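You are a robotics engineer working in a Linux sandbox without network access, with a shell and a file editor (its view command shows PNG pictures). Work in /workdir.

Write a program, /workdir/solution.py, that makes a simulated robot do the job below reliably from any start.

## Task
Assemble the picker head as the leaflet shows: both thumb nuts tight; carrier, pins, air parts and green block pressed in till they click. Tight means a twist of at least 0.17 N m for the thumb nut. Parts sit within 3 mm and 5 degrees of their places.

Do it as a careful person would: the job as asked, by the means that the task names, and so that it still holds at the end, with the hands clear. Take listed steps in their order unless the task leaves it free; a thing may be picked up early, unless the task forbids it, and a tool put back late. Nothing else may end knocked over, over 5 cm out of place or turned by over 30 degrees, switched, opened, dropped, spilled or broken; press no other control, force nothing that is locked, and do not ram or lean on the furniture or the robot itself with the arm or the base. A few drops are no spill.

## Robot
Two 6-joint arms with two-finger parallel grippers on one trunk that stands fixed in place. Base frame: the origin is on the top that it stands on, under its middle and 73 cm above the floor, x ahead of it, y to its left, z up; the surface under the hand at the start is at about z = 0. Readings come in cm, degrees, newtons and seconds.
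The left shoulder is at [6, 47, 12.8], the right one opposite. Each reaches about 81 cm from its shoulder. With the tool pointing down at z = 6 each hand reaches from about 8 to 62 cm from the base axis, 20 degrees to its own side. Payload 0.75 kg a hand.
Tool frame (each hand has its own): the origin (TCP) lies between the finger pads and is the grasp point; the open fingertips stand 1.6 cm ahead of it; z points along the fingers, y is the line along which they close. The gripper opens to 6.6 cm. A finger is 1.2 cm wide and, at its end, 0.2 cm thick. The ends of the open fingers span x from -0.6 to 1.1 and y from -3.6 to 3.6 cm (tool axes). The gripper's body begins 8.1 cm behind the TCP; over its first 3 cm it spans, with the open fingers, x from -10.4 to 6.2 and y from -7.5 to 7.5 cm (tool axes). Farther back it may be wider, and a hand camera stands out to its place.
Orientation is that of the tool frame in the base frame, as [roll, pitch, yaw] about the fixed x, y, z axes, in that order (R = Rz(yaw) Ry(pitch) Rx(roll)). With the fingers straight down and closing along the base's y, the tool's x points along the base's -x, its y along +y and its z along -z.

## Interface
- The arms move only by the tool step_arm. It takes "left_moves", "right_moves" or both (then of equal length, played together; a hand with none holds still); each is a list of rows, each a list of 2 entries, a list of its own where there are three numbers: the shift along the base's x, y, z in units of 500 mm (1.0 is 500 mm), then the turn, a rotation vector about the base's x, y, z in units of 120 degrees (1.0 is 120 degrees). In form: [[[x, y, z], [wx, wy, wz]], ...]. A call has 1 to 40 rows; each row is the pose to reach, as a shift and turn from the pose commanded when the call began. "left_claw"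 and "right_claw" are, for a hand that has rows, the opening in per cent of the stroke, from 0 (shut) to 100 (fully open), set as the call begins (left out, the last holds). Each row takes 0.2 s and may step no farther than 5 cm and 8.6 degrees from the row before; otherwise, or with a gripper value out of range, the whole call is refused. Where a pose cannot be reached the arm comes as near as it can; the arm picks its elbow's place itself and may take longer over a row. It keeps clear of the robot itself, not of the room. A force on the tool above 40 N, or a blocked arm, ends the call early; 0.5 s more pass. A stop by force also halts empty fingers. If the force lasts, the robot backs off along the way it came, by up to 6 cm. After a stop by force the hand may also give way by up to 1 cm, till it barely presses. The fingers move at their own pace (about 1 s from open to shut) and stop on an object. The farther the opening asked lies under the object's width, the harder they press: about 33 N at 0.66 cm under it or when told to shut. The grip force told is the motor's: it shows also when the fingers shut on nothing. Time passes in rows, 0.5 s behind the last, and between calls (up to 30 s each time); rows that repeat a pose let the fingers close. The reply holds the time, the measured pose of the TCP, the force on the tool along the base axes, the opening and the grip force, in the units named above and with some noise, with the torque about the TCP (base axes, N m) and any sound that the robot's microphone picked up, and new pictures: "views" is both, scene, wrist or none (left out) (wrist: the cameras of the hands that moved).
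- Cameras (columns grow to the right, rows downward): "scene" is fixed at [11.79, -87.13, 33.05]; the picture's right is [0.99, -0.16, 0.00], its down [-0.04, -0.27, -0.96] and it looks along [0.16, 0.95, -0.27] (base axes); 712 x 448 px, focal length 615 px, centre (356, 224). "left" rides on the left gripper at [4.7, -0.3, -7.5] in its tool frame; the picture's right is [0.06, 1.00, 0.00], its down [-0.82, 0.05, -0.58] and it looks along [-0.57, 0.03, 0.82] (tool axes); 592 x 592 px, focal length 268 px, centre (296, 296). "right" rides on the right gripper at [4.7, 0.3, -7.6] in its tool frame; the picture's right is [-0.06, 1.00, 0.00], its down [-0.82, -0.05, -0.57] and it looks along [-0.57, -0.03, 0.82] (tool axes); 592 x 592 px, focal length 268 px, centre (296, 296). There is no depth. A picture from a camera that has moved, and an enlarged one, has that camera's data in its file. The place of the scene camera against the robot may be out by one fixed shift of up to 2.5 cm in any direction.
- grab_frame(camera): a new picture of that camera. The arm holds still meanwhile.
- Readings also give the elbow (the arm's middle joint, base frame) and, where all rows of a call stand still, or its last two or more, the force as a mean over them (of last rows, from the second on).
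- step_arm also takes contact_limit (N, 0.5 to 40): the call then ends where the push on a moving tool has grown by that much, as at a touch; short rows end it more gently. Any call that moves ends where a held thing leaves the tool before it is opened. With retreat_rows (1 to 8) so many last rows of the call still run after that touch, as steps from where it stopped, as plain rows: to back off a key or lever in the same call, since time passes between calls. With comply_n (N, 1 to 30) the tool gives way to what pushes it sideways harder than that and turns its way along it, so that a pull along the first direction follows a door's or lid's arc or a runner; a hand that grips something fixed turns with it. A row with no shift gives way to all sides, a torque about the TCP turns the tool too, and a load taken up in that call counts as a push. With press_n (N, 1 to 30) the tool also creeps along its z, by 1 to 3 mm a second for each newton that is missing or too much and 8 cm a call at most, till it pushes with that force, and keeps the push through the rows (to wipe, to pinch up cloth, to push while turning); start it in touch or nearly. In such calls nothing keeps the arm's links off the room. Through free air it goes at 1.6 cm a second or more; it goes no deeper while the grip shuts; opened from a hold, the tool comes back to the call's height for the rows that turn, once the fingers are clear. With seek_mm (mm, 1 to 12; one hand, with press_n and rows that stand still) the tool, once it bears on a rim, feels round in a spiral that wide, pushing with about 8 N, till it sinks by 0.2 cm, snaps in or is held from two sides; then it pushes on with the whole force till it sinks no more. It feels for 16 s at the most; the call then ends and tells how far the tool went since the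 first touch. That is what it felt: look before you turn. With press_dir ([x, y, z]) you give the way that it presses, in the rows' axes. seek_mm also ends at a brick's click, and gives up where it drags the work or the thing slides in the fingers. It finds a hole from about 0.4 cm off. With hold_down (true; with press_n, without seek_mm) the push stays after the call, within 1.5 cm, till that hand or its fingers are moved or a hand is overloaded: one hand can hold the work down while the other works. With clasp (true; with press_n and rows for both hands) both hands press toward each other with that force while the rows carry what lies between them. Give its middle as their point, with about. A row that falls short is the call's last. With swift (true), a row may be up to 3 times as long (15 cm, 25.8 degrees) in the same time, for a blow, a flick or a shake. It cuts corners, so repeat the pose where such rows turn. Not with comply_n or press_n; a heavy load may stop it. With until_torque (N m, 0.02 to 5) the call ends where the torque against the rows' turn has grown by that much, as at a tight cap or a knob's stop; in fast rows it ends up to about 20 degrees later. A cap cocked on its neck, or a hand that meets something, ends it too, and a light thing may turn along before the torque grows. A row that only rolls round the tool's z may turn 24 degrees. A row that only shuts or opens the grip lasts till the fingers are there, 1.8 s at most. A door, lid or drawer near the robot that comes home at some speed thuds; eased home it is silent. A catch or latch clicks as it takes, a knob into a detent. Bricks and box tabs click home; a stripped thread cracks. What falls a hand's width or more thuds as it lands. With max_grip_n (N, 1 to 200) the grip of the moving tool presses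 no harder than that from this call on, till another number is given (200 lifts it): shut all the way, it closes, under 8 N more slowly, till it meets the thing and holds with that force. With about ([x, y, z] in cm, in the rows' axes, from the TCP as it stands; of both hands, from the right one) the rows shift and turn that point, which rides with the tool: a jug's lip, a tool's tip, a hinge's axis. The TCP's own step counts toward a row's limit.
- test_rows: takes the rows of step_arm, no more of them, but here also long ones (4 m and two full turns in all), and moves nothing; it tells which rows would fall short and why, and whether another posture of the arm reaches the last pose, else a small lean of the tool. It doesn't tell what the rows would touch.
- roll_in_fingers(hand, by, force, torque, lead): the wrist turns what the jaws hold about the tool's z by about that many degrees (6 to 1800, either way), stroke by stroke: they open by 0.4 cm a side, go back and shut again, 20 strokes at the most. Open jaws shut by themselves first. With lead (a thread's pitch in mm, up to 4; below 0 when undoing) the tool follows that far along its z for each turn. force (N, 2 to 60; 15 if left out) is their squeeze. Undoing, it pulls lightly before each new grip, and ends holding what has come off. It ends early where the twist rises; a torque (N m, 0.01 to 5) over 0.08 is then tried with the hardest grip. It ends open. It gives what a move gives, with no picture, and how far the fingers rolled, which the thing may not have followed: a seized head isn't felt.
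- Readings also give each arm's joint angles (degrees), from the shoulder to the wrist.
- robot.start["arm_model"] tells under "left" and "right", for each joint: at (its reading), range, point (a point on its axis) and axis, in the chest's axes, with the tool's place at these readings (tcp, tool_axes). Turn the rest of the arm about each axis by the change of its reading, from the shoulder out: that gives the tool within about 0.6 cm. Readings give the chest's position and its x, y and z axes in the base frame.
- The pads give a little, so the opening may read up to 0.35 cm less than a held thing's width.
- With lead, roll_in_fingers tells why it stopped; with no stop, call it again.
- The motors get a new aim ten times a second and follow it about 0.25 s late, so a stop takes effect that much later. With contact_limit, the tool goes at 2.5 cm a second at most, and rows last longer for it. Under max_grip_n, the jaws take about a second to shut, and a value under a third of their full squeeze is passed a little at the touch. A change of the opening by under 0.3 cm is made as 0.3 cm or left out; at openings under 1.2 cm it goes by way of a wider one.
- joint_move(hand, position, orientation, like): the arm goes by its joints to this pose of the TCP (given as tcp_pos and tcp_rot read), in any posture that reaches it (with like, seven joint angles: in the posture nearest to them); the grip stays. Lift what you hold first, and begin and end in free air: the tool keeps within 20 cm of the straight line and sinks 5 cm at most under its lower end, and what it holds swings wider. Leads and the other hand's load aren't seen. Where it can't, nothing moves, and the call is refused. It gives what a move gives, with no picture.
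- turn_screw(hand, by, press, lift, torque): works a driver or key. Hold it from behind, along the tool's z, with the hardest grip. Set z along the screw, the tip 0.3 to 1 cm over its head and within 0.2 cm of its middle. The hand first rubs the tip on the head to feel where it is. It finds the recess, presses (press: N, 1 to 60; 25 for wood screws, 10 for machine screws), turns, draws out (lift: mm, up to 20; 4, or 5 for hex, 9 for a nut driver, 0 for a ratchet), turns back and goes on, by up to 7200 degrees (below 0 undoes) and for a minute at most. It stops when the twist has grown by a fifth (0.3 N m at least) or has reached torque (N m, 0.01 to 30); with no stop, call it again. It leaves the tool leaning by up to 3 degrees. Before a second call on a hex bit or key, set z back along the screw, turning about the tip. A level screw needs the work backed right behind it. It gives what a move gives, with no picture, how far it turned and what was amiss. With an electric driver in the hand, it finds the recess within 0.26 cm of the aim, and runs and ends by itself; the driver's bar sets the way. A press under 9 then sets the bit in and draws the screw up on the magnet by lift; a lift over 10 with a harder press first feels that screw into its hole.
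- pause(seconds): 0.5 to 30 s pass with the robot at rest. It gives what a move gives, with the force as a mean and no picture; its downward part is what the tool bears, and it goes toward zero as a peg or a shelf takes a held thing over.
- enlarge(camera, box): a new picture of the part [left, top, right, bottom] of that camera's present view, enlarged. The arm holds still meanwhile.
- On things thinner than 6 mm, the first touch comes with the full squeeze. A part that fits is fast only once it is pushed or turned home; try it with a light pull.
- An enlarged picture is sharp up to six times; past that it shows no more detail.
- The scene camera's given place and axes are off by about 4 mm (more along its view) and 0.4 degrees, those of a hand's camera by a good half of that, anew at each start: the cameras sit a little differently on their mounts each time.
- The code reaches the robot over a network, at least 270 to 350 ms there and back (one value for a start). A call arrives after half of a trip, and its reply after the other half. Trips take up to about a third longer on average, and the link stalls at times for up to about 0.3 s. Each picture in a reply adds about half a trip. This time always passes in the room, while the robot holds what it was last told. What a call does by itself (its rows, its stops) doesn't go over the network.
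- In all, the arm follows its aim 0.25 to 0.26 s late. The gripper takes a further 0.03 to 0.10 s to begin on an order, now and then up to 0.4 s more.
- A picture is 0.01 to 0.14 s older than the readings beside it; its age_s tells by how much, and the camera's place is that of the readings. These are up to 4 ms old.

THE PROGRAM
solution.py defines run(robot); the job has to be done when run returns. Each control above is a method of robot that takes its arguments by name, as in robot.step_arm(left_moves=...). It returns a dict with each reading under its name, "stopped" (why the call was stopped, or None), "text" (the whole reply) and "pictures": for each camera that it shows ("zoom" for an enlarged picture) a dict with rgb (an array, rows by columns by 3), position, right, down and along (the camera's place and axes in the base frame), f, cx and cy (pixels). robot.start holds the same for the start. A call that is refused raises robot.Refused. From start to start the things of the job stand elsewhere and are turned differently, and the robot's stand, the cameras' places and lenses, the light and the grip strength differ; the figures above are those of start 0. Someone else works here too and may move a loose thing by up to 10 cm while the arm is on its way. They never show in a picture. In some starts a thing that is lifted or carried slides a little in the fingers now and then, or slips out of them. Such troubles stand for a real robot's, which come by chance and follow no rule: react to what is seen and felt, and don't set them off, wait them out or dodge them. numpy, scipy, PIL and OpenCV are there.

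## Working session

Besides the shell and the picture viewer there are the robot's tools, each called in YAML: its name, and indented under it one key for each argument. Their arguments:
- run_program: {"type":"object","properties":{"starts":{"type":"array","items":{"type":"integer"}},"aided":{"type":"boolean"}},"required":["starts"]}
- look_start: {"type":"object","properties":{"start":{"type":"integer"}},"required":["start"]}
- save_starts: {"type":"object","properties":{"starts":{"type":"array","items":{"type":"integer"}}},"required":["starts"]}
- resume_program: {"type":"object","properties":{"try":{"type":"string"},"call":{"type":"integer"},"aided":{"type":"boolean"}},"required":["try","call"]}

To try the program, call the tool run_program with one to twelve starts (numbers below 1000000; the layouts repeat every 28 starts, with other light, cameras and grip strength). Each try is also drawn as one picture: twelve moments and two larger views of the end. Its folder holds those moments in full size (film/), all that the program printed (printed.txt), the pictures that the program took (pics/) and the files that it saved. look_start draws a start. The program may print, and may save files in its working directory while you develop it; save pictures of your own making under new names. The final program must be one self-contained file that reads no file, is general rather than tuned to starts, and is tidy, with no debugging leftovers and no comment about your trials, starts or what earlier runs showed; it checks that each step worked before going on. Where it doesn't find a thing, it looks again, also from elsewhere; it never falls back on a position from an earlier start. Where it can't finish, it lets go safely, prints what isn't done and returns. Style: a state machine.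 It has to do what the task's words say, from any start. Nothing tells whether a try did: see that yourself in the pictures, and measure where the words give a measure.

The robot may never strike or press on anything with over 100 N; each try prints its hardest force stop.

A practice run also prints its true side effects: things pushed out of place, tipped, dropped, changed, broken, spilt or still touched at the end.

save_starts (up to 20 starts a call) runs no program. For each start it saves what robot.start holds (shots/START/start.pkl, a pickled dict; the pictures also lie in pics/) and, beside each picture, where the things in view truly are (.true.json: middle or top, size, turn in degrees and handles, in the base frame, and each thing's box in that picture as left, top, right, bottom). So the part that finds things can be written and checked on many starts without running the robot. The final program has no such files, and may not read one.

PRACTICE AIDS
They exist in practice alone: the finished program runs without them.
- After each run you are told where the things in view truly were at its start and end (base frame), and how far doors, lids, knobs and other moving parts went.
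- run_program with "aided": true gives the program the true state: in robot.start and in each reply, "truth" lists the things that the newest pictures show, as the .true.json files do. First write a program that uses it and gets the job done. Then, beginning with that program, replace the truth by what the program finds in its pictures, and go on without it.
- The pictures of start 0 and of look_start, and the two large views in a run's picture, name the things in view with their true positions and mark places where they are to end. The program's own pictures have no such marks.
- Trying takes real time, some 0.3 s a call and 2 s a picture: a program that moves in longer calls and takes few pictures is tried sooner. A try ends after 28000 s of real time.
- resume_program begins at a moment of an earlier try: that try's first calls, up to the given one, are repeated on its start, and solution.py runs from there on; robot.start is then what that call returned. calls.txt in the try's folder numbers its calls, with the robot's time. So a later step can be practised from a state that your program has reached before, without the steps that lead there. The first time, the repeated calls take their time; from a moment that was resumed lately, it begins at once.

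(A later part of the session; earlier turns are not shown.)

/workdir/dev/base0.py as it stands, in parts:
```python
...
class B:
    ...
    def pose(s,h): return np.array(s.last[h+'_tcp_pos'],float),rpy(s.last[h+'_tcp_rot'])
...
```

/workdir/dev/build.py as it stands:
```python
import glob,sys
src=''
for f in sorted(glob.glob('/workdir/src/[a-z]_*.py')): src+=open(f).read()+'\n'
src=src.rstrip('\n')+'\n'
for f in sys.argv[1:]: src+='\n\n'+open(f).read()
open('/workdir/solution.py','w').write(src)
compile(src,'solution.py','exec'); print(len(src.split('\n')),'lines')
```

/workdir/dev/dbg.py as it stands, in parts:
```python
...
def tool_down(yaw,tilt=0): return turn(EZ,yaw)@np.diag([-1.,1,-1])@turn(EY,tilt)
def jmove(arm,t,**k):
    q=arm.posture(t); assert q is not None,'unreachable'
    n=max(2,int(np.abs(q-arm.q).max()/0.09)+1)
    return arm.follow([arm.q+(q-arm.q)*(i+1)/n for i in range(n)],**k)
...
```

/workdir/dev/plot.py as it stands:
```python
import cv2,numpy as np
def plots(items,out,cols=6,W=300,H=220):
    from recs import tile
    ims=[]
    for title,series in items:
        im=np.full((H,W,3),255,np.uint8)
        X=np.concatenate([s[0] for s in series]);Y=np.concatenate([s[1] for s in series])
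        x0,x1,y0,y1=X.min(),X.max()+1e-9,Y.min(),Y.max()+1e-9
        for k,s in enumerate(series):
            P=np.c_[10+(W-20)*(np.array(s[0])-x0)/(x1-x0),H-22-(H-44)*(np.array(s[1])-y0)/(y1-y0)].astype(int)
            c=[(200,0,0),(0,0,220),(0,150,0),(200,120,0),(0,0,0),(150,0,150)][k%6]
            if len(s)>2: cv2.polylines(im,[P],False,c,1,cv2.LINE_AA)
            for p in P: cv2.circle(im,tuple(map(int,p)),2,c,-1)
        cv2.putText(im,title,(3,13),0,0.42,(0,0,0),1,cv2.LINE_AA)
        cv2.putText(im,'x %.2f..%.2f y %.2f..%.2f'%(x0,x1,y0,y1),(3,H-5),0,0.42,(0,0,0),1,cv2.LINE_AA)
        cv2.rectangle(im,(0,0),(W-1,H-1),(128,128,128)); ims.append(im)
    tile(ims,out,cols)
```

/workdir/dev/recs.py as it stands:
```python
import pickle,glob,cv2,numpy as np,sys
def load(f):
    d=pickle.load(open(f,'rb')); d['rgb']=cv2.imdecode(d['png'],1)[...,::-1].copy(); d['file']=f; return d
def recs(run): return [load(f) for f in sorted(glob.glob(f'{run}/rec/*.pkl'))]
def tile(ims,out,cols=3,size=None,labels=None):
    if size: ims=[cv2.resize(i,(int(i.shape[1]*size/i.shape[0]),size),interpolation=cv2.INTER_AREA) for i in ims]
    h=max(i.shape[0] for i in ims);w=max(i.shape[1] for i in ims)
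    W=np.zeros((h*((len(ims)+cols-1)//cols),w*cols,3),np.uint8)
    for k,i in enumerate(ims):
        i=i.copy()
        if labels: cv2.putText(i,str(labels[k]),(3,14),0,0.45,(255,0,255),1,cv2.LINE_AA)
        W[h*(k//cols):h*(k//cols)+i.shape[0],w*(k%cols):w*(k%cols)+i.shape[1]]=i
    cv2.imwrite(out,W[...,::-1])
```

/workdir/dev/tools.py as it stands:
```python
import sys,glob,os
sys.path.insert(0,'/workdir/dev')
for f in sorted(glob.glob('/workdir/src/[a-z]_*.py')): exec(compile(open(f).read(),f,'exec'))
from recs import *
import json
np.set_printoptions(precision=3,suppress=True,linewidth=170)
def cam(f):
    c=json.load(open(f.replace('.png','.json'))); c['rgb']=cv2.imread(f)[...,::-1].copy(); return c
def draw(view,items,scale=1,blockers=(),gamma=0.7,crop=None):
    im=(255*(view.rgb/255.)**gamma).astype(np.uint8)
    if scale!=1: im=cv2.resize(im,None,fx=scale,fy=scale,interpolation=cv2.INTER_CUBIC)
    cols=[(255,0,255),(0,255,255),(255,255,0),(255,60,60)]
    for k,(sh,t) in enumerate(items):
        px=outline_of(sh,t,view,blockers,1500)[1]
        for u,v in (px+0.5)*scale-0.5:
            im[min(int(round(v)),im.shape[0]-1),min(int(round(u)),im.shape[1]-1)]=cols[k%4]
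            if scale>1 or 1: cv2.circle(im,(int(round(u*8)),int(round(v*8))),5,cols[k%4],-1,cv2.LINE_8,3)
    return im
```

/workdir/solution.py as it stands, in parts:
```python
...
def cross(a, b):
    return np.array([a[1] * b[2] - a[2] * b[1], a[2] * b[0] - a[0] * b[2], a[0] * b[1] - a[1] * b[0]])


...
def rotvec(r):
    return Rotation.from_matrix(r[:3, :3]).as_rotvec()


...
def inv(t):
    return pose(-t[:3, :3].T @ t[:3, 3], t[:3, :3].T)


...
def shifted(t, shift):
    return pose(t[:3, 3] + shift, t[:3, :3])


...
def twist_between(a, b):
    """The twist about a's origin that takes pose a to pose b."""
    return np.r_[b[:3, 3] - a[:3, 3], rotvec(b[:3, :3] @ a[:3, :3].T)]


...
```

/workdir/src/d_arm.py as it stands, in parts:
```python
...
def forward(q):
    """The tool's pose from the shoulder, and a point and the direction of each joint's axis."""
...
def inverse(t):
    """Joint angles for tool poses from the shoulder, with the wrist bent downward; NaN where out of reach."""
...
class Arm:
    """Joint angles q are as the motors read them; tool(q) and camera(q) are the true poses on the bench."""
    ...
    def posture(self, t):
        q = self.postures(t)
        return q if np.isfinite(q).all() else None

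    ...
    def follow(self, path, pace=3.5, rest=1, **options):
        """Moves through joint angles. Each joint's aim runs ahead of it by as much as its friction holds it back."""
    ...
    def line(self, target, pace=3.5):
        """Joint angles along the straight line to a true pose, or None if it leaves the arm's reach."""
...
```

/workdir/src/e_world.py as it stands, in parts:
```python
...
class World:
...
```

View /workdir/pics/a.png

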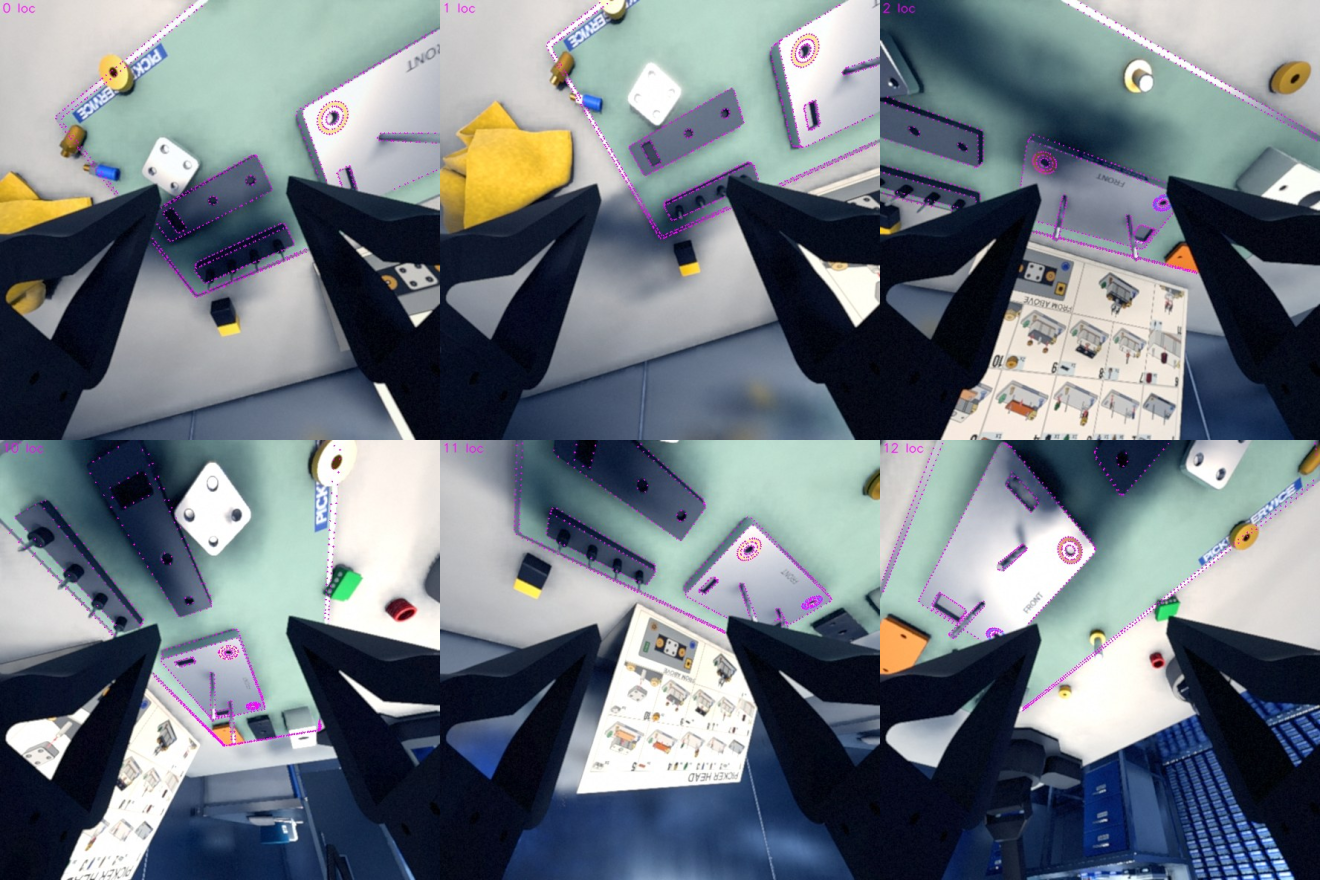

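```bash
cd /workdir && cat dev/fr1.py dev/fr2.py | cut -c1-240; python - <<'E'
import pickle
l=pickle.load(open('/workdir/runs/010_start1/log.pkl','rb'))
print(l[5][3]['text']); print(l[46][3]['text'])
E
```

```text
from base0 import *
import sys
from kin2 import chain
for run in ('010_start1','010_start2'):
  log=pickle.load(open(f'runs/{run}/log.pkl','rb'))
  segs=[]
  for l in log:
    if isinstance(l[0],str): segs.append([l[1]])
    else: segs[-1].append(l)
  for si,S in enumerate(segs):
    r=S[0]; p=np.array(r['right_tcp_pos']); R=rpy(r['right_tcp_rot'])
    q0=ik('right',p,R); Q=[];C=[];T=[];N=[];tt=[]
    for d,w,n,r in S[1:]:
        p=p+d; R=rv(w)@R
        qc=ik('right',p,R); pm=np.array(r['right_tcp_pos']); q=ik('right',pm,rpy(r['right_tcp_rot']))
        t,O,A=chain('right',q)
        J=np.r_[np.cross(A,t[:3,3]-O).T/100,A.T]
        T.append(J.T@np.r_[r['right_wrist_force'],r['right_wrist_torque']]); Q.append(q);C.append(qc);N.append(n);tt.append(r['clock'])
    Q,C,T=map(np.array,(Q,C,T)); E=C-Q
    print(run,si,'q',Q[0])
    for j in range(6):
        A=np.c_[T[:,j],np.ones(len(T))]; k=np.linalg.lstsq(A,E[:,j],rcond=None)[0]
        print('  j',j,'err range %.2f %.2f'%(E[:,j].min(),E[:,j].max()),'tau range %.2f %.2f'%(T[:,j].min(),T[:,j].max()),'deg/Nm %.2f'%k[0],'res %.3f'%np.std(E[:,j]-A@k))
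    if si==0 and run=='010_start1':
        for i in range(1,24): print(N[i],'%.1f'%(tt[i]-tt[i-1]),'dc',C[i]-C[i-1],'dq',Q[i]-Q[i-1],'e',E[i])
from base0 import *
from kin2 import chain
def segs_of(run):
  log=pickle.load(open(f'runs/{run}/log.pkl','rb')); segs=[]
  for l in log:
    if isinstance(l[0],str): segs.append([l[1]])
    else: segs[-1].append(l)
  out=[]
  for S in segs:
    r=S[0]; p=np.array(r['right_tcp_pos']); R=rpy(r['right_tcp_rot'])
    Q=[];C=[];W=[];N=[];tt=[]
    for d,w,n,r in S[1:]:
        p=p+d; R=rv(w)@R
        C.append(ik('right',p,R)); Q.append(ik('right',np.array(r['right_tcp_pos']),rpy(r['right_tcp_rot'])))
        W.append(np.r_[r['right_wrist_force'],r['right_wrist_torque']]);N.append(n);tt.append(r['clock'])
    out.append(list(map(np.array,(Q,C,W,N,tt))))
  return out
if __name__=='__main__':
 for run in ('010_start1','010_start2'):
  for si,(Q,C,W,N,tt) in enumerate(segs_of(run)):
    if si==1: continue
    E=C-Q; A=np.c_[E,np.ones(len(E))]
    M=np.linalg.lstsq(A,W,rcond=None)[0]; print(run,si,'res',np.std(W-A@M,0),'of',np.std(W,0)); M=M[:6].T
    print(M)
    t,O,Ax=chain('right',Q.mean(0)); J=np.r_[np.cross(Ax,t[:3,3]-O).T/100,Ax.T]
    print('pinv(Jv^T)'); print(np.linalg.pinv(J[:3].T))
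    print('inv(J^T)'); print(np.linalg.inv(J.T))
clock: 10.7
left_tcp_pos: [25.02, 29.87, 24.96]
left_tcp_rot: [179.7, -0.4, 179.9]
left_wrist_force: [4.0, -4.0, 3.3]
left_mean force: [4.51, -3.66, 2.16]
left_wrist_torque: [0.11, 0.04, -0.03]
left_opening: 6.59
left_gripper_force: 0.0
left_joint angles: [41.9, -19.1, 0.0, 105.6, 0.1, 94.0, 41.7]
left_elbow: [2.9, 49.8, 43.1]
right_tcp_pos: [32.23, -5.32, 12.71]
right_tcp_rot: [179.7, -1.3, -129.9]
right_wrist_force: [10.4, 15.3, 2.8]
right_mean force: [9.99, 14.4, 2.67]
right_wrist_torque: [-0.21, 0.24, 0.0]
right_opening: 6.59
right_gripper_force: 0.1
right_joint angles: [57.6, 29.4, 0.0, 67.1, 0.5, 84.9, 7.4]
right_elbow: [16.7, -30.21, 36.01]
right joints allow a turn about the tool's z of: [160.0, -180.0]
chest position: [-0.0, 0.0, 12.81]
chest axes: [[1.0, 0.0, 0.0], [0.0, 1.0, 0.0], [0.0, 0.0, 1.0]]
clock: 67.5
left_tcp_pos: [24.92, 29.92, 25.14]
left_tcp_rot: [-179.9, -0.1, 179.9]
left_wrist_force: [1.7, -0.4, -0.5]
left_mean force: [0.91, -0.75, 0.02]
left_wrist_torque: [-0.01, 0.05, 0.0]
left_opening: 6.59
left_gripper_force: 0.1
left_joint angles: [42.0, -19.6, 0.0, 105.7, 0.1, 94.0, 41.8]
left_elbow: [2.7, 50.01, 43.11]
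right_tcp_pos: [32.42, -5.05, 14.12]
right_tcp_rot: [-179.8, 1.1, -130.7]
right_wrist_force: [-0.4, -0.2, -0.2]
right_mean force: [-0.9, -0.69, 0.36]
right_wrist_torque: [-0.14, 0.17, -0.05]
right_opening: 6.59
right_gripper_force: 0.1
right_joint angles: [57.9, 27.9, 0.0, 66.7, -0.3, 84.4, 8.7]
right_elbow: [16.31, -30.6, 36.5]
chest position: [-0.0, 0.0, 12.81]
chest axes: [[1.0, 0.0, 0.0], [0.0, 1.0, 0.0], [0.0, 0.0, 1.0]]
```

```bash
cd /workdir && cat > dev/x2.py <<'E'
def run(robot):
    w=World(robot); L,R=w.arms
    Arm._adapt_lag=lambda s,reply,h,g: reply
    rng=np.random.default_rng(0); log=[]
    def note(a,tag,r): log.append(dict(hand=a.hand,tag=tag,aim=a.aim.copy(),q=a.q.copy(),reading=a.reading.copy(),f=a.force,mf=r.get(a.hand+'_mean force'),t=a.torque,clock=r['clock'],stopped=r['stopped']))
    for a,o in ((R,L),(L,R)):
        jmove(o,pose((22,42*o.side,24),tool_down(0)))
        for k in range(16):
            while 1:
                t=pose((rng.uniform(15,40),a.side*rng.uniform(-12,35),rng.uniform(17,21)),tool_down(-a.side*rng.uniform(-30,150),rng.uniform(-35,35)))
                q=a.posture(t)
                if q is not None and np.abs(q-a.q).max()<2: break
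            note(a,'long',jmove(a,t))
            for i,d in enumerate(((0,0,-1),(0,0,-1.4),(0,0,-1.6),rng.normal(size=3)*0.3+(0,0,-1.4))):
                p=a.line(shifted(t,d),0.5)
                if p: note(a,'s%d'%i,a.follow(p,0.5,rest=2)); log[-1]['goal']=p[-1]
    pickle.dump(log,open('log.pkl','wb'))
E
python dev/build.py dev/dbg.py dev/x2.py
```

```text
1096 lines
```

run_program:
  starts: [1,2]

```text
start 1: the program ran to its end; ended at 331 s after 162 calls; force stops 0; side effects: none; picture: runs/012_start1/film.png
truly, at the start (base frame, cm): insulating plate middle [37.8, 30.5, 2.0], turned -90.0 degrees; cylinder block middle [21.0, 30.5, 3.1], turned -90.0 degrees; return spring middle [7.3, 3.4, 1.1], turned 7.0 degrees; brass piston middle [18.1, 7.3, 3.5], turned 90.0 degrees; end plate middle [29.4, 30.5, 2.0], turned -90.0 degrees; code reader middle [47.2, -19.6, 1.2], turned 3.0 degrees; thumb nut middle [13.1, 20.8, 0.8], turned 100.0 degrees; thumb nut middle [16.5, -13.6, 1.6], turned -24.0 degrees; pin carrier middle [25.4, -13.8, 2.0], turned -65.0 degrees; gripper pin middle [38.5, -8.0, 3.6], turned -90.0 degrees; gripper pin middle [38.5, -11.0, 3.6], turned -90.0 degrees; gripper pin middle [38.5, -14.0, 3.6], turned -90.0 degrees; gripper pin middle [38.5, -17.0, 3.6], turned -90.0 degrees; air fitting middle [22.1, -20.9, 1.5], turned 137.0 degrees; air silencer middle [18.4, -21.6, 1.5], turned -160.0 degrees; terminal block middle [14.3, -2.6, 1.1], turned 180.0 degrees
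truly, at the end (base frame, cm): insulating plate middle [37.8, 30.5, 2.0], turned -90.0 degrees; cylinder block middle [21.0, 30.5, 3.1], turned -90.0 degrees; return spring middle [7.3, 3.4, 1.1], turned 7.0 degrees; brass piston middle [18.1, 7.3, 3.5], turned 90.0 degrees; end plate middle [29.4, 30.5, 2.0], turned -90.0 degrees; code reader middle [47.2, -19.6, 1.2], turned 3.0 degrees; thumb nut middle [13.1, 20.8, 0.8], turned 100.0 degrees; thumb nut middle [16.5, -13.6, 1.6], turned -24.0 degrees; pin carrier middle [25.4, -13.8, 2.0], turned -65.0 degrees; gripper pin middle [38.5, -8.0, 3.6], turned -90.0 degrees; air fitting middle [22.1, -20.9, 1.5], turned 137.0 degrees; air silencer middle [18.4, -21.6, 1.5], turned -160.0 degrees; terminal block middle [14.3, -2.6, 1.1], turned 180.0 degrees; head flange middle [32.5, 9.0, 5.5], turned -90.0 degrees; yellow towel middle [24.5, -37.6, 2.7], its own corners [[16.9, -30.5, 0.7], [25.3, -39.8, 0.3], [30.8, -49.4, 0.3], [19.0, -33.6, 2.7]], 21% lying open; picker parts board middle [29.0, 9.0, 1.1], turned -90.0 degrees

start 2: the program ran to its end; ended at 318 s after 158 calls; force stops 0; side effects: none; picture: runs/012_start2/film.png
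truly, at the start (base frame, cm): insulating plate middle [42.8, 20.5, 2.0], turned -90.0 degrees; cylinder block middle [11.3, 8.9, 2.3], turned -65.0 degrees; return spring middle [12.8, -4.2, 1.1], turned 127.0 degrees; brass piston middle [28.9, 15.3, 3.5], turned -16.0 degrees; end plate middle [34.4, 20.5, 2.0], turned -90.0 degrees; code reader middle [41.8, -31.4, 3.4], turned 83.0 degrees; thumb nut middle [28.5, 8.2, 1.6], turned 60.0 degrees; thumb nut middle [29.7, -14.0, 1.6], turned 159.0 degrees; pin carrier middle [21.2, -14.6, 2.0], turned 16.0 degrees; gripper pin middle [43.5, -18.0, 3.6], turned -90.0 degrees; gripper pin middle [43.5, -21.0, 3.6], turned -90.0 degrees; gripper pin middle [43.5, -24.0, 3.6], turned -90.0 degrees; gripper pin middle [43.5, -27.0, 3.6], turned -90.0 degrees; air fitting middle [46.5, -27.8, 1.5], turned -176.0 degrees; air silencer middle [26.0, -25.5, 1.5], turned 88.0 degrees; terminal block middle [47.3, -15.0, 1.5], turned 0.0 degrees
truly, at the end (base frame, cm): insulating plate middle [42.8, 20.5, 2.0], turned -90.0 degrees; cylinder block middle [11.3, 8.9, 2.3], turned -65.0 degrees; return spring middle [12.8, -4.2, 1.1], turned 127.0 degrees; brass piston middle [28.9, 15.3, 3.5], turned -16.0 degrees; end plate middle [34.4, 20.5, 2.0], turned -90.0 degrees; code reader middle [41.8, -31.4, 3.4], turned 83.0 degrees; thumb nut middle [28.5, 8.2, 1.6], turned 60.0 degrees; thumb nut middle [29.7, -14.0, 1.6], turned 159.0 degrees; pin carrier middle [21.2, -14.6, 2.0], turned 16.0 degrees; gripper pin middle [43.5, -18.0, 3.6], turned -90.0 degrees; gripper pin middle [43.5, -21.0, 3.6], turned -90.0 degrees; gripper pin middle [43.5, -27.0, 3.6], turned -90.0 degrees; air fitting middle [46.5, -27.8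, 1.5], turned -176.0 degrees; air silencer middle [26.0, -25.5, 1.5], turned 88.0 degrees; terminal block middle [47.3, -15.0, 1.5], turned 0.0 degrees; head flange middle [37.5, -1.0, 5.5], turned -90.0 degrees
```

```bash
cd /workdir && cat > dev/fr3.py <<'E'
from tools import *
from plot import plots
def data(run,hand):
    log=[l for l in pickle.load(open(f'runs/{run}/log.pkl','rb')) if l['hand']==hand]
    sh=pose((6,47 if hand=='left' else -47,12.8))
    for l in log:
        l['a']=inverse(inv(sh)@l['aim']); t,P,A=forward(l['q'])
        l['J']=J=np.r_[np.cross(A,t[:3,3]-P).T/100,A.T]
        l['F']=np.array(l['mf'] if l['mf'] is not None else l['f']); l['tau']=J.T@np.r_[l['F'],l['t']]
        l['e']=np.degrees(l['a']-l['q'])
    return log
if __name__=='__main__':
    items=[]
    for run in ('012_start1','012_start2'):
        for hand in ('left','right'):
            D=[l for l in data(run,hand) if np.isfinite(l['e']).all()]
            E=np.array([l['e'] for l in D]);T=np.array([l['tau'] for l in D]); lg=np.array([l['tag']=='long' for l in D])
            for j in range(6): items.append((f'{run[-1]} {hand} j{j+1} e vs tau',[(T[lg,j],E[lg,j]),(T[~lg,j],E[~lg,j])]))
    plots(items,'pics/a.png',6,260,220)
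    D=data('012_start1','right')
    for a,b in list(zip(D,D[1:]))[:26]: print(b['tag'].ljust(4),'dq',np.degrees(b['q']-a['q']).round(1),'e',b['e'].round(2),'tau',b['tau'].round(2),'q',np.degrees(b['q'][[1,2,4]]).round())
E
python dev/fr3.py
```

```text
s0   dq [-0.2  0.1  2.2  0.  -1.8 -0.7] e [-0.24  0.94 -0.31  0.93  0.21 -0.53] tau [-0.05 -2.29 -1.8   0.28 -0.36  0.02] q [38. 48. 97.]
s1   dq [-0.   0.1  1.   0.  -0.7 -0.2] e [-0.23  0.79 -0.39  0.87  0.09 -0.64] tau [-0.22 -2.09 -2.15  0.29 -0.84  0.02] q [38. 49. 96.]
s2   dq [-0.  -0.  -0.2 -0.  -0.1 -0. ] e [-0.19  0.78 -0.75  0.9   0.09 -0.75] tau [ 0.98  1.25  3.21 -0.12  2.79  0.01] q [38. 49. 96.]
s3   dq [ 0.3  1.1 -3.1 -0.   1.8  0.8] e [-0.03  1.05 -0.97  1.01  0.31 -0.31] tau [ 1.07  1.81  4.14 -0.36  3.46  0.07] q [39. 46. 98.]
long dq [-34.3 -47.3  59.8  -2.3  -0.1 -34.3] e [ 0.13 -0.24  1.37  0.01 -1.04 -0.65] tau [-0.76  0.19 -3.29  0.39 -2.36  0.04] q [ -8. 106.  98.]
s0   dq [ 0.2  0.3  2.5  0.1 -2.4 -0.7] e [ 0.21  1.61  0.47  0.06 -0.5  -0.62] tau [-0.16 -0.96 -1.05  0.27  0.34 -0.  ] q [ -8. 108.  95.]
s1   dq [-0.   0.3  0.4  0.  -0.5 -0.1] e [ 0.22  1.49  0.67  0.02 -0.69 -0.73] tau [-0.06 -0.98 -1.18  0.35  0.45  0.03] q [ -7. 108.  95.]
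s2   dq [ 0.1  0.1  0.3 -0.  -0.4  0. ] e [ 0.15  1.46  0.68  0.05 -0.69 -0.88] tau [-0.14 -0.91 -1.08  0.28  0.43 -0.01] q [ -7. 109.  95.]
s3   dq [-0.8 -0.   0.5 -0.2 -0.1 -0.9] e [ 0.04  1.14  0.59 -0.07 -0.51 -0.55] tau [-0.02 -0.67 -1.58  0.51 -0.56  0.01] q [ -7. 109.  94.]
long dq [ 28.6   6.   -3.5 -18.4 -51.9 -46.8] e [ 0.55  1.13 -0.23 -2.02 -1.17  1.7 ] tau [-0.72  0.66  3.6  -0.1   2.26  0.09] q [ -1. 106.  43.]
s0   dq [-0.1  0.5  1.9  0.4 -2.1 -0.5] e [ 0.62  1.16  0.22 -2.48 -0.92  2.7 ] tau [-0.21 -2.03 -2.02  0.01 -0.39  0.04] q [ -1. 108.  40.]
s1   dq [-0.   0.3  0.7  0.3 -1.1 -0.1] e [ 0.65  1.12  0.07 -2.85 -0.62  2.86] tau [-0.09 -1.99 -1.95 -0.01 -0.34  0.01] q [ -0. 108.  39.]
s2   dq [-0.   0.3 -0.5 -0.6 -0.2  0.4] e [ 0.69  0.99 -0.24 -2.25 -0.83  2.44] tau [0.01 0.23 2.32 0.07 1.57 0.06] q [ -0. 108.  39.]
s3   dq [-1.1  0.  -0.3  1.   0.6 -1.6] e [ 0.73  1.01 -0.58 -2.6  -0.55  2.9 ] tau [ 0.36  1.08  3.65  0.03  1.69 -0.02] q [ -0. 108.  40.]
long dq [ 17.7  27.6 -52.6 -13.3  61.4 -83.8] e [ 0.49 -1.32  3.08 -1.11 -3.39  0.79] tau [-1.1   1.73  4.62  0.12  3.16  0.02] q [ 27.  55. 101.]
s0   dq [ 0.1  0.   2.9 -0.  -2.1  0.6] e [ 0.4  -3.37  3.52 -1.04 -3.84  1.04] tau [ 0.47 -0.53 -3.84 -0.08 -3.12 -0.04] q [27. 58. 99.]
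s1   dq [ 0.2 -0.1  0.8 -0.1 -0.9  0.3] e [ 0.23 -3.33  3.54 -0.94 -3.74  0.91] tau [ 0.5  -0.9  -4.65 -0.2  -3.56 -0.05] q [27. 59. 98.]
s2   dq [-0.   0.   0.5  0.  -0.3 -0. ] e [ 0.25 -3.39  3.48 -0.96 -3.79  1.  ] tau [ 0.89 -0.8  -4.76 -0.05 -3.69 -0.03] q [27. 59. 98.]
s3   dq [-0.5 -0.6  0.8  0.1 -0.2  0. ] e [ 0.24 -3.36  3.36 -1.07 -3.73  0.79] tau [ 1.05 -0.66 -4.64  0.07 -3.65 -0.02] q [27. 60. 98.]
long dq [-44.9 -33.   46.1  23.6 -23.3  27.3] e [ 0.85 -1.62  1.52 -1.05 -2.4   1.16] tau [-0.17 -0.12 -3.6   0.27 -2.05 -0.05] q [ -6. 106.  74.]
s0   dq [ 0.1  0.   1.7  0.  -1.7 -0.3] e [ 1.08 -0.36  1.39 -1.32 -2.55  1.13] tau [-0.35 -0.86 -2.34  0.11 -0.83 -0.01] q [ -6. 108.  73.]
s1   dq [-0.1  0.4  0.6  0.2 -0.6 -0. ] e [ 1.13  0.31  1.37 -1.51 -2.73  1.01] tau [-0.11 -1.38 -1.45  0.2   0.06  0.02] q [ -6. 108.  72.]
s2   dq [ 0.  -0.1  0.1 -0.2 -0.2 -0.1] e [ 1.1  -1.28  1.56 -1.32 -2.91  1.04] tau [-0.34  0.51 -1.96  0.07 -1.31 -0.02] q [ -6. 108.  72.]
s3   dq [ 0.2  1.  -1.7 -0.1  0.2  0.3] e [ 1.03  0.29  0.84 -1.27 -2.55  1.04] tau [ 0.13  0.75  3.51 -0.25  2.04  0.  ] q [ -5. 107.  72.]
long dq [ 48.8  30.9 -42.1  -9.1   3.9  49.7] e [ 0.39  0.52  0.1  -1.21 -0.77  0.69] tau [0.21 1.8  4.9  0.05 3.22 0.01] q [26. 65. 76.]
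s0   dq [ 0.   0.   2.1  0.3 -2.  -0.1] e [ 0.38 -0.33  0.85 -1.49 -1.22  0.7 ] tau [-0.28 -1.9  -2.76  0.06 -1.26  0.04] q [26. 67. 74.]
```

View /workdir/pics/a.png

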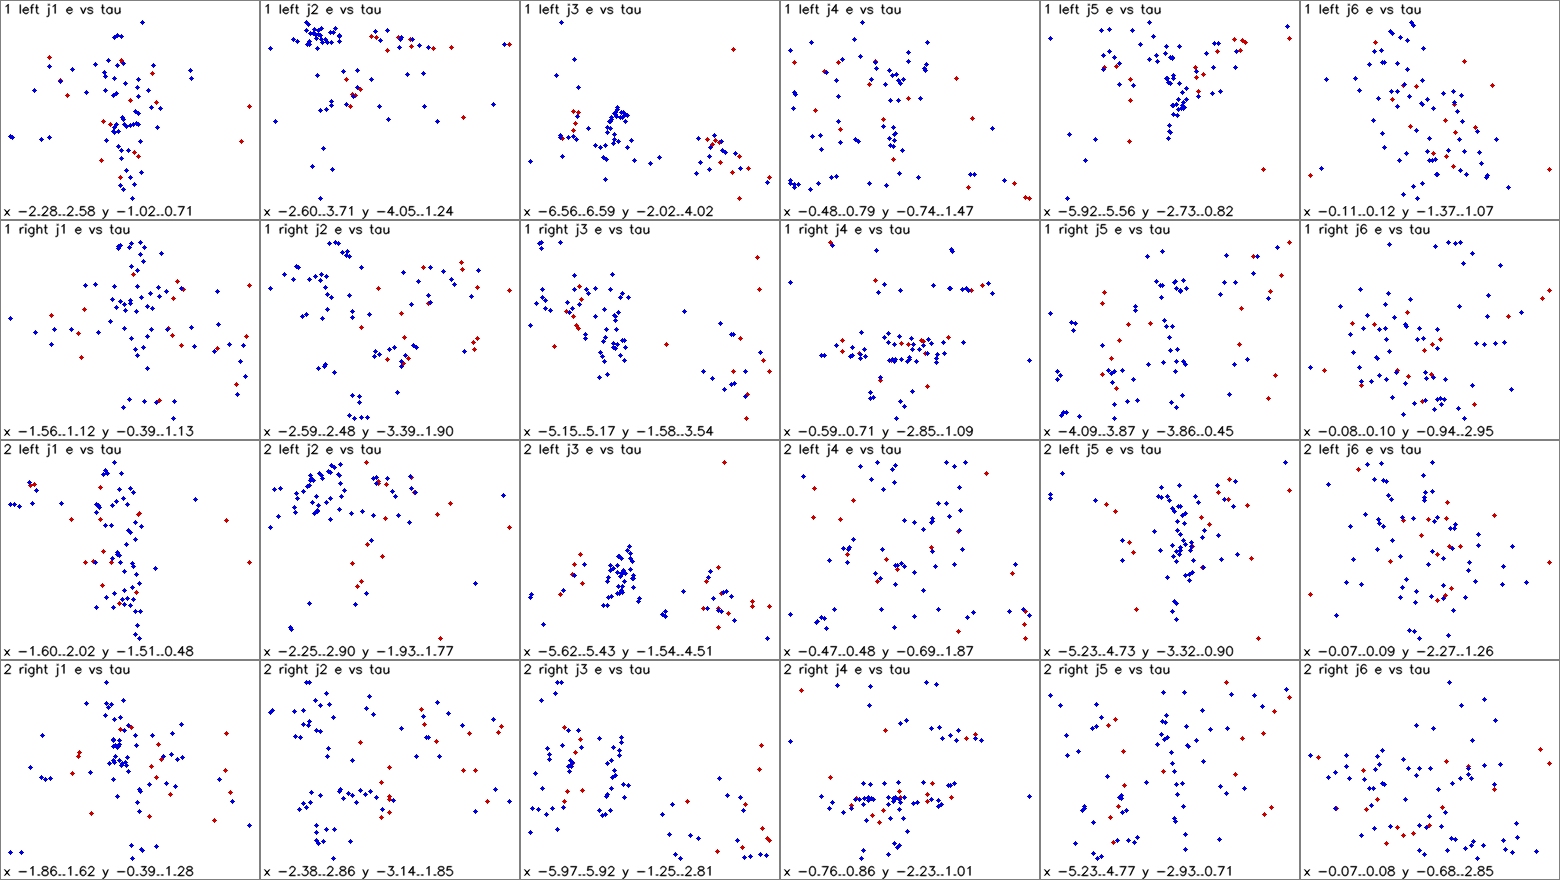

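```bash
cd /workdir && cat > dev/fr4.py <<'E'
from fr3 import *
def deg(t): return np.r_[t[:3],np.degrees(t[3:])]
np.set_printoptions(precision=2)
for run,hand in (('012_start1','right'),('012_start2','left')):
    D=data(run,hand)
    for a,b in list(zip(D,D[1:]))[:52]:
        if b['tag'] in('long','s1'):
            print(b['tag'].ljust(4),'move',deg(twist_between(a['aim'],b['aim'])).round(),'aim-read',deg(twist_between(b['reading'],b['aim'])),'toolframe',np.degrees(rotvec(inv(b['reading'])@b['aim'])), 'q3 %.0f'%np.degrees(b['q'][2]))
E
python dev/fr4.py
```

```text
s1   move [-0. -0. -0. -0. -0. -0.] aim-read [ 0.03  0.16 -0.4   0.35  0.88  0.43] toolframe [ 0.25  0.94 -0.38] q3 49
long move [ -3. -32.   5.   2.   1.  -3.] aim-read [-0.25 -0.   -0.57  0.15 -0.01  0.39] toolframe [ 0.04  0.07 -0.41] q3 106
s1   move [-0. -0. -0. -0. -0.  0.] aim-read [ 0.03  0.13 -1.03 -0.27  1.26  0.66] toolframe [ 1.06  0.96 -0.24] q3 108
long move [  8.  19.   0.  10. -62.  69.] aim-read [ 0.39  0.39 -0.5  -0.46 -0.96 -0.33] toolframe [ 1.03 -0.32 -0.27] q3 106
s1   move [-0. -0. -0.  0.  0.  0.] aim-read [ 0.23  0.09 -0.81 -1.19 -0.5  -0.85] toolframe [1.46 0.52 0.09] q3 108
long move [ -7.   8.   4. -52.  -5.  95.] aim-read [ 0.08  0.14 -0.42  1.03 -1.86  0.32] toolframe [1.9  0.99 0.12] q3 55
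s1   move [ 0.  0. -0.  0.  0.  0.] aim-read [ 0.07 -0.22  0.97  2.84 -2.49  0.09] toolframe [3.67 0.51 0.75] q3 59
long move [  7. -25.  -1.  26.  10. -72.] aim-read [-0.09  0.1   0.15 -0.16 -2.44 -0.55] toolframe [ 2.44 -0.58  0.  ] q3 106
s1   move [ 0.  0. -1. -0.  1.  0.] aim-read [ 0.19  0.2  -0.94 -1.12 -1.27 -0.02] toolframe [ 1.52  0.69 -0.29] q3 108
long move [-13.  34.   0.   1.  -0.   2.] aim-read [ 0.15  0.23 -0.49 -0.27 -1.02 -0.29] toolframe [ 1.1  -0.02  0.03] q3 65
s1   move [-0. -0. -0.  0.  0.  0.] aim-read [ 0.15  0.04 -0.1   0.17 -1.39 -0.25] toolframe [ 1.32 -0.53 -0.07] q3 67
long move [ 14. -13.   4. -15.   6. -15.] aim-read [ 0.31  0.04 -0.28 -0.82 -1.13  0.09] toolframe [ 1.39  0.14 -0.03] q3 49
s1   move [ 0.  0. -0. -0. -0. -0.] aim-read [-0.08 -0.11  0.77  0.32 -2.33  0.04] toolframe [ 1.85 -1.46  0.01] q3 52
long move [ -6. -22.  -1. -29.   4.  41.] aim-read [ 0.26  0.09  0.04  0.34 -2.75  0.71] toolframe [2.75 0.2  0.74] q3 104
s1   move [-0. -0.  1.  1. -1.  0.] aim-read [ 0.1  -0.09 -0.32  0.42 -2.65  0.86] toolframe [2.76 0.09 0.57] q3 105
long move [ 6. -1.  1.  1.  1. 44.] aim-read [ 0.08 -0.07  0.11  1.03 -2.81  0.8 ] toolframe [2.55 1.71 0.41] q3 108
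s1   move [ 0.  0. -1. -1.  1.  0.] aim-read [ 0.22  0.17 -0.83  0.58 -1.88  0.62] toolframe [1.66 1.22 0.18] q3 110
long move [ -4.   2.   3.  34.  10. -75.] aim-read [ 0.17  0.04  0.35 -0.11 -2.33 -0.38] toolframe [ 2.2  -0.82  0.19] q3 106
s1   move [-0. -0. -0.  0.  0.  0.] aim-read [ 0.15  0.12 -0.96 -1.22 -0.97 -0.01] toolframe [ 1.37  0.74 -0.06] q3 108
long move [-7. -0.  0. 27.  2. 54.] aim-read [-0.1   0.13 -0.34  0.42 -2.43 -0.51] toolframe [ 2.22  0.92 -0.73] q3 118
s1   move [-0. -0.  0.  0. -2.  0.] aim-read [ 0.01  0.05 -0.55  0.34 -2.83 -0.54] toolframe [ 2.51  1.2  -0.85] q3 120
s1   move [ 0. -0. -0. -0. -0. -0.] aim-read [ 0.23 -0.11 -0.85  1.01 -0.04  0.58] toolframe [-1.07  0.42 -0.19] q3 83
long move [-10.  15.  -1.   4.  16.  26.] aim-read [-0.12  0.03 -0.09 -0.36  0.51  0.12] toolframe [ 0.34  0.51 -0.17] q3 109
s1   move [-0.  0. -0. -0.  0.  0.] aim-read [ 0.14 -0.25 -0.93  0.83  0.74  0.4 ] toolframe [-0.87  0.74 -0.29] q3 112
long move [ 2. -7.  1. -6. 41. 14.] aim-read [ 0.17 -0.32 -0.49 -0.23  1.02 -0.66] toolframe [-0.38  1.04  0.54] q3 92
s1   move [-0. -0. -0.  0. -0. -0.] aim-read [ 0.   -0.2  -0.91  0.23  1.   -0.87] toolframe [-0.89  0.91  0.47] q3 94
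long move [ 19.   3.   1.   2. -22. -18.] aim-read [ 0.19 -0.2  -0.53  0.41  0.04 -0.23] toolframe [-0.45  0.07  0.14] q3 60
s1   move [ 0. -0.  0. -1. -1. -0.] aim-read [ 0.14 -0.27 -0.31  0.26 -0.2  -0.43] toolframe [-0.36 -0.18  0.36] q3 63
long move [  -3.   -5.    4.   17.   12. -103.] aim-read [-0.03 -0.17 -0.39 -0.03 -1.65 -0.76] toolframe [-1.75  0.49 -0.12] q3 28
long move [ -0.   8.  -1. -17. -12. 108.] aim-read [-0.06  0.    0.63 -0.5  -0.86  0.11] toolframe [ 0.53 -0.86  0.01] q3 73
s1   move [-0. -0. -0. -0.  0. -0.] aim-read [ 0.07 -0.21 -0.81  0.5   0.31 -0.15] toolframe [-0.53  0.3   0.03] q3 75
long move [ -9.   7.  -1. -21. -29. -72.] aim-read [ 0.07 -0.09 -0.31  0.   -1.99  0.57] toolframe [-1.99 -0.54  0.18] q3 122
s1   move [-0.  0. -0.  0. -0. -0.] aim-read [ 0.12 -0.23 -1.03  0.97 -1.22  0.37] toolframe [-1.48  0.6   0.15] q3 125
long move [-8.  7.  5. 39. 17. 17.] aim-read [ 0.24 -0.33 -0.74  1.17 -0.45 -0.46] toolframe [-1.12  0.73  0.04] q3 115
s1   move [-0.  0. -0. -0.  0. -0.] aim-read [ 0.13 -0.17 -1.07  1.16 -0.48 -0.54] toolframe [-1.17  0.7   0.1 ] q3 117
long move [-4. -6. -0.  9. 10. 28.] aim-read [ 0.21 -0.46 -0.6   0.75  0.36 -0.6 ] toolframe [-0.74  0.68  0.21] q3 110
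s1   move [-0.  0. -0. -0.  0. -0.] aim-read [ 0.11 -0.17 -1.09  0.95  0.28 -0.94] toolframe [-1.12  0.7   0.37] q3 112
long move [  6.  -1.   1. -22. -35.  -7.] aim-read [ 0.09 -0.05 -0.32  0.26 -0.98 -0.1 ] toolframe [-0.77 -0.64  0.2 ] q3 119
s1   move [-0.  0. -0. -0.  0. -0.] aim-read [ 0.13 -0.15 -1.01  1.22 -0.16  0.23] toolframe [-1.11  0.57 -0.13] q3 121
long move [-8. -2.  4.  6. 20. 40.] aim-read [ 0.04 -0.41 -0.57  0.43  0.62 -0.17] toolframe [-0.51  0.58  0.05] q3 112
s1   move [-0. -0. -0. -0.  0.  0.] aim-read [ 0.03 -0.28 -1.    0.74  1.14 -0.55] toolframe [-0.95  1.07  0.33] q3 115
long move [ 11.  10.   1.   2.   3. -66.] aim-read [ 0.32 -0.12 -0.73  0.8  -0.93 -0.37] toolframe [-1.26  0.24 -0.02] q3 108
```

```bash
cd /workdir && cat > dev/fr5.py <<'E'
from fr3 import *
items=[]
def prep(D):
    for l in D:
        t,P,A=forward(l['q']); l['tau']=-np.einsum('ij,ij->i',A,np.cross(P[4]-P,l['F'])/100*(np.arange(6)<3)[:,None]+l['t'])
        lev=lambda p,j:np.cross(p-P[j],[0,0,-1])@A[j]
        l['g']=np.array([0,lev(P[4],1),lev(P[4],2),lev(t[:3,3],3),lev(t[:3,3],4),0])
    return D
if __name__=='__main__':
  for run in ('012_start1','012_start2'):
    for hand in ('left','right'):
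        D=prep(data(run,hand)); pr=list(zip(D,D[1:]))
        for j in range(6):
            S=[(a,b) for a,b in pr if b['tag']!='long' and np.isfinite(b['e']-a['e']).all()]
            x=np.array([b['tau'][j]-a['tau'][j] for a,b in S]); y=np.array([b['e'][j]-a['e'][j] for a,b in S])
            print(run,hand,j+1,'kp %.2f'%(x@y/(y@y)),'%.2f'%(x@x/(x@y)),'res deg %.2f'%np.std(y-x*(x@y)/(x@x)))
            ser=[]
            for lg in (0,1):
              for sg in (1,-1):
                M=[b for a,b in pr if (b['tag']=='long')==lg and sg*np.degrees(b['q'][j]-a['q'][j])>(5 if lg else 0.15)]
                ser.append((np.array([b['g'][j] if j in(1,2,3,4) else i for i,b in enumerate(M)]),np.array([b['tau'][j] for b in M])))
            items.append((f'{run[-1]} {hand} j{j+1} tau vs lever',ser))
  plots(items,'pics/a.png',6,260,220)
E
python dev/fr5.py
```

```text
012_start1 left 1 kp 1.07 5.15 res deg 0.13
012_start1 left 2 kp 1.95 2.08 res deg 0.24
012_start1 left 3 kp 2.53 3.98 res deg 0.39
012_start1 left 4 kp 0.13 2.65 res deg 0.16
012_start1 left 5 kp 0.51 2.09 res deg 0.31
012_start1 left 6 kp 0.05 0.67 res deg 0.23
012_start1 right 1 kp 0.88 4.12 res deg 0.11
012_start1 right 2 kp 2.06 2.14 res deg 0.18
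012_start1 right 3 kp 1.78 3.65 res deg 0.36
012_start1 right 4 kp -0.04 -3.17 res deg 0.18
012_start1 right 5 kp 0.52 1.38 res deg 0.28
012_start1 right 6 kp 0.06 0.39 res deg 0.26
012_start2 left 1 kp 0.98 2.56 res deg 0.12
012_start2 left 2 kp 2.02 2.20 res deg 0.23
012_start2 left 3 kp 2.80 3.79 res deg 0.24
012_start2 left 4 kp 0.07 2.75 res deg 0.15
012_start2 left 5 kp 0.62 1.81 res deg 0.23
012_start2 left 6 kp 0.05 0.41 res deg 0.23
012_start2 right 1 kp 0.78 3.32 res deg 0.16
012_start2 right 2 kp 2.08 2.15 res deg 0.21
012_start2 right 3 kp 2.91 4.02 res deg 0.27
012_start2 right 4 kp 0.04 3.01 res deg 0.22
012_start2 right 5 kp 0.63 2.16 res deg 0.25
012_start2 right 6 kp 0.03 0.41 res deg 0.33
```

View /workdir/pics/a.png

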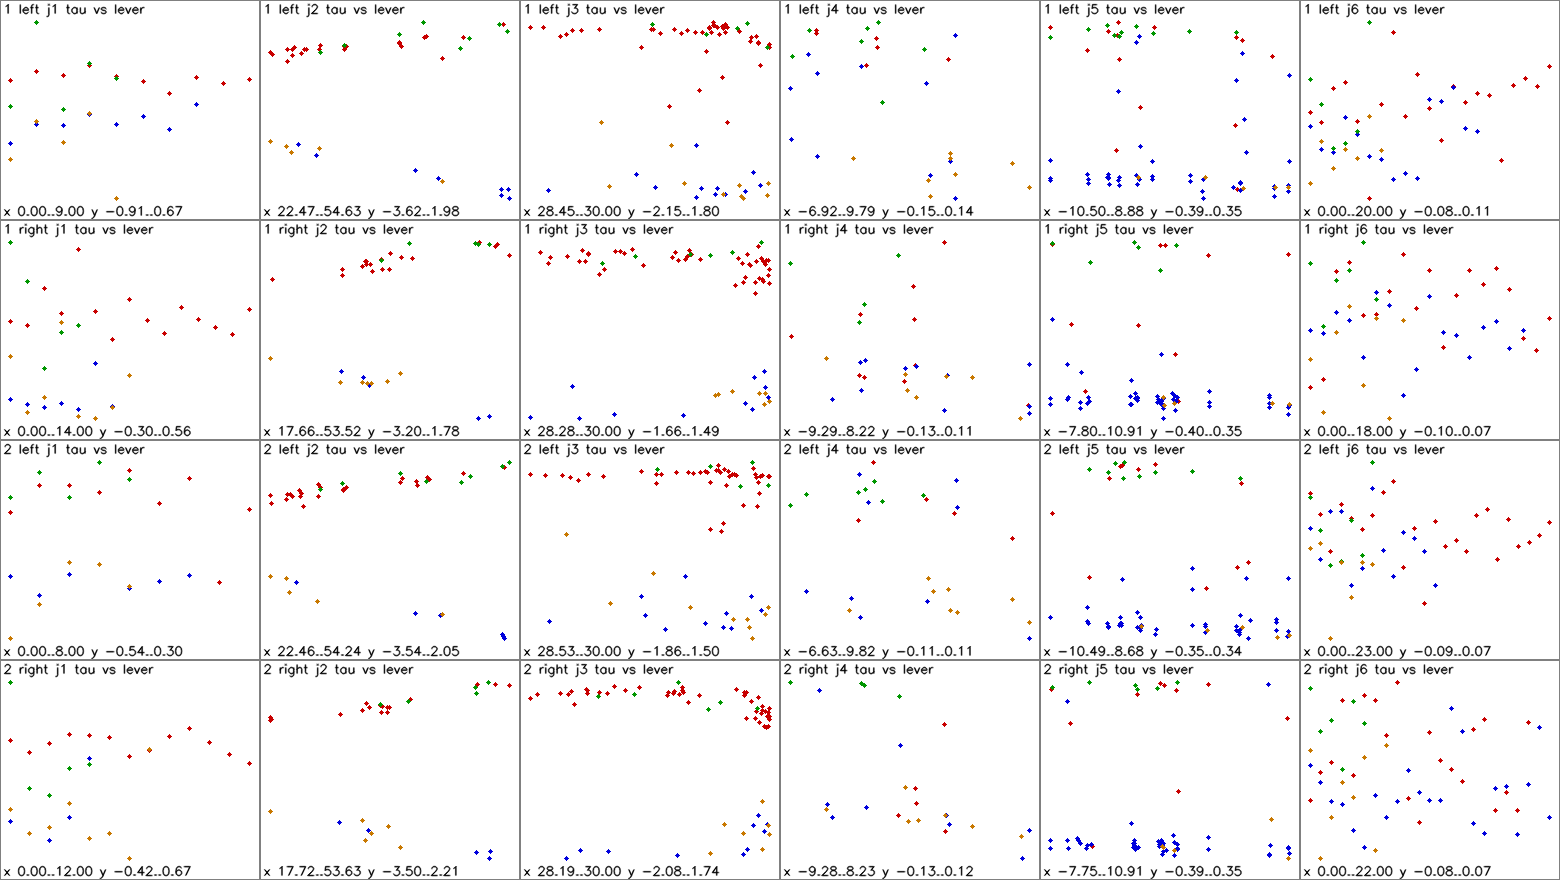

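```bash
cd /workdir && cat > dev/fr6.py <<'E'
from fr5 import *
for run in ('012_start1','012_start2'):
    for hand in ('left','right'):
        D=prep(data(run,hand)); pr=list(zip(D,D[1:])); out=[]
        for j in range(6):
            for sg in (1,-1):
                M=[b for a,b in pr if sg*np.degrees(b['q'][j]-a['q'][j])>0.4]
                y=np.array([b['tau'][j] for b in M]); g=np.array([b['g'][j] for b in M])
                if j==1:
                    k=np.polyfit(g,y,1); out.append('[%.2f %+.3fg ~%.2f]'%(k[1],k[0],np.std(y-np.polyval(k,g))))
                else: out.append('%.2f~%.2f'%(np.median(y),1.48*np.median(abs(y-np.median(y)))))
        print(' '.join(out))
# kp from instrumented regression: commanded change as instrument
for j in range(6):
    X=[];Y=[];Z=[]
    for run in ('012_start1','012_start2'):
      for hand in ('left','right'):
        D=prep(data(run,hand))
        for a,b in zip(D,D[1:]):
            if b['tag']!='long' and np.isfinite(b['e']-a['e']).all(): X.append(b['e'][j]-a['e'][j]);Y.append(b['tau'][j]-a['tau'][j]);Z.append(np.clip(np.degrees(b['a'][j]-a['a'][j]),-.7,.7))
    X,Y,Z=map(np.array,(X,Y,Z)); Z=Z-Z.mean(); print(j+1,(Z@Y)/(Z@X))
E
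python dev/fr6.py
```

```text
0.13~0.24 -0.24~0.10 [0.45 +0.024g ~0.20] [-0.76 -0.049g ~0.11] 1.57~0.18 -1.93~0.21 0.11~0.03 -0.09~0.03 0.30~0.03 -0.31~0.04 0.02~0.04 -0.02~0.03
0.18~0.09 -0.24~0.05 [0.26 +0.027g ~0.17] [-0.56 -0.050g ~0.18] 1.16~0.17 -1.28~0.20 0.07~0.05 -0.08~0.02 0.31~0.05 -0.32~0.02 0.02~0.03 -0.02~0.02
0.22~0.12 -0.27~0.12 [0.37 +0.027g ~0.14] [-0.48 -0.055g ~0.17] 1.24~0.09 -1.42~0.29 0.07~0.01 -0.05~0.03 0.30~0.03 -0.31~0.02 0.02~0.02 -0.02~0.02
0.19~0.07 -0.24~0.10 [0.41 +0.030g ~0.17] [-1.03 -0.048g ~0.23] 1.44~0.22 -1.73~0.43 0.11~0.01 -0.08~0.01 0.32~0.03 -0.34~0.02 0.02~0.04 -0.03~0.02
1 1.8818204199891067
2 2.0643427528903286
3 3.8449918321454133
4 0.6541266951758882
5 1.4616059195505586
6 0.11767794635542585
```

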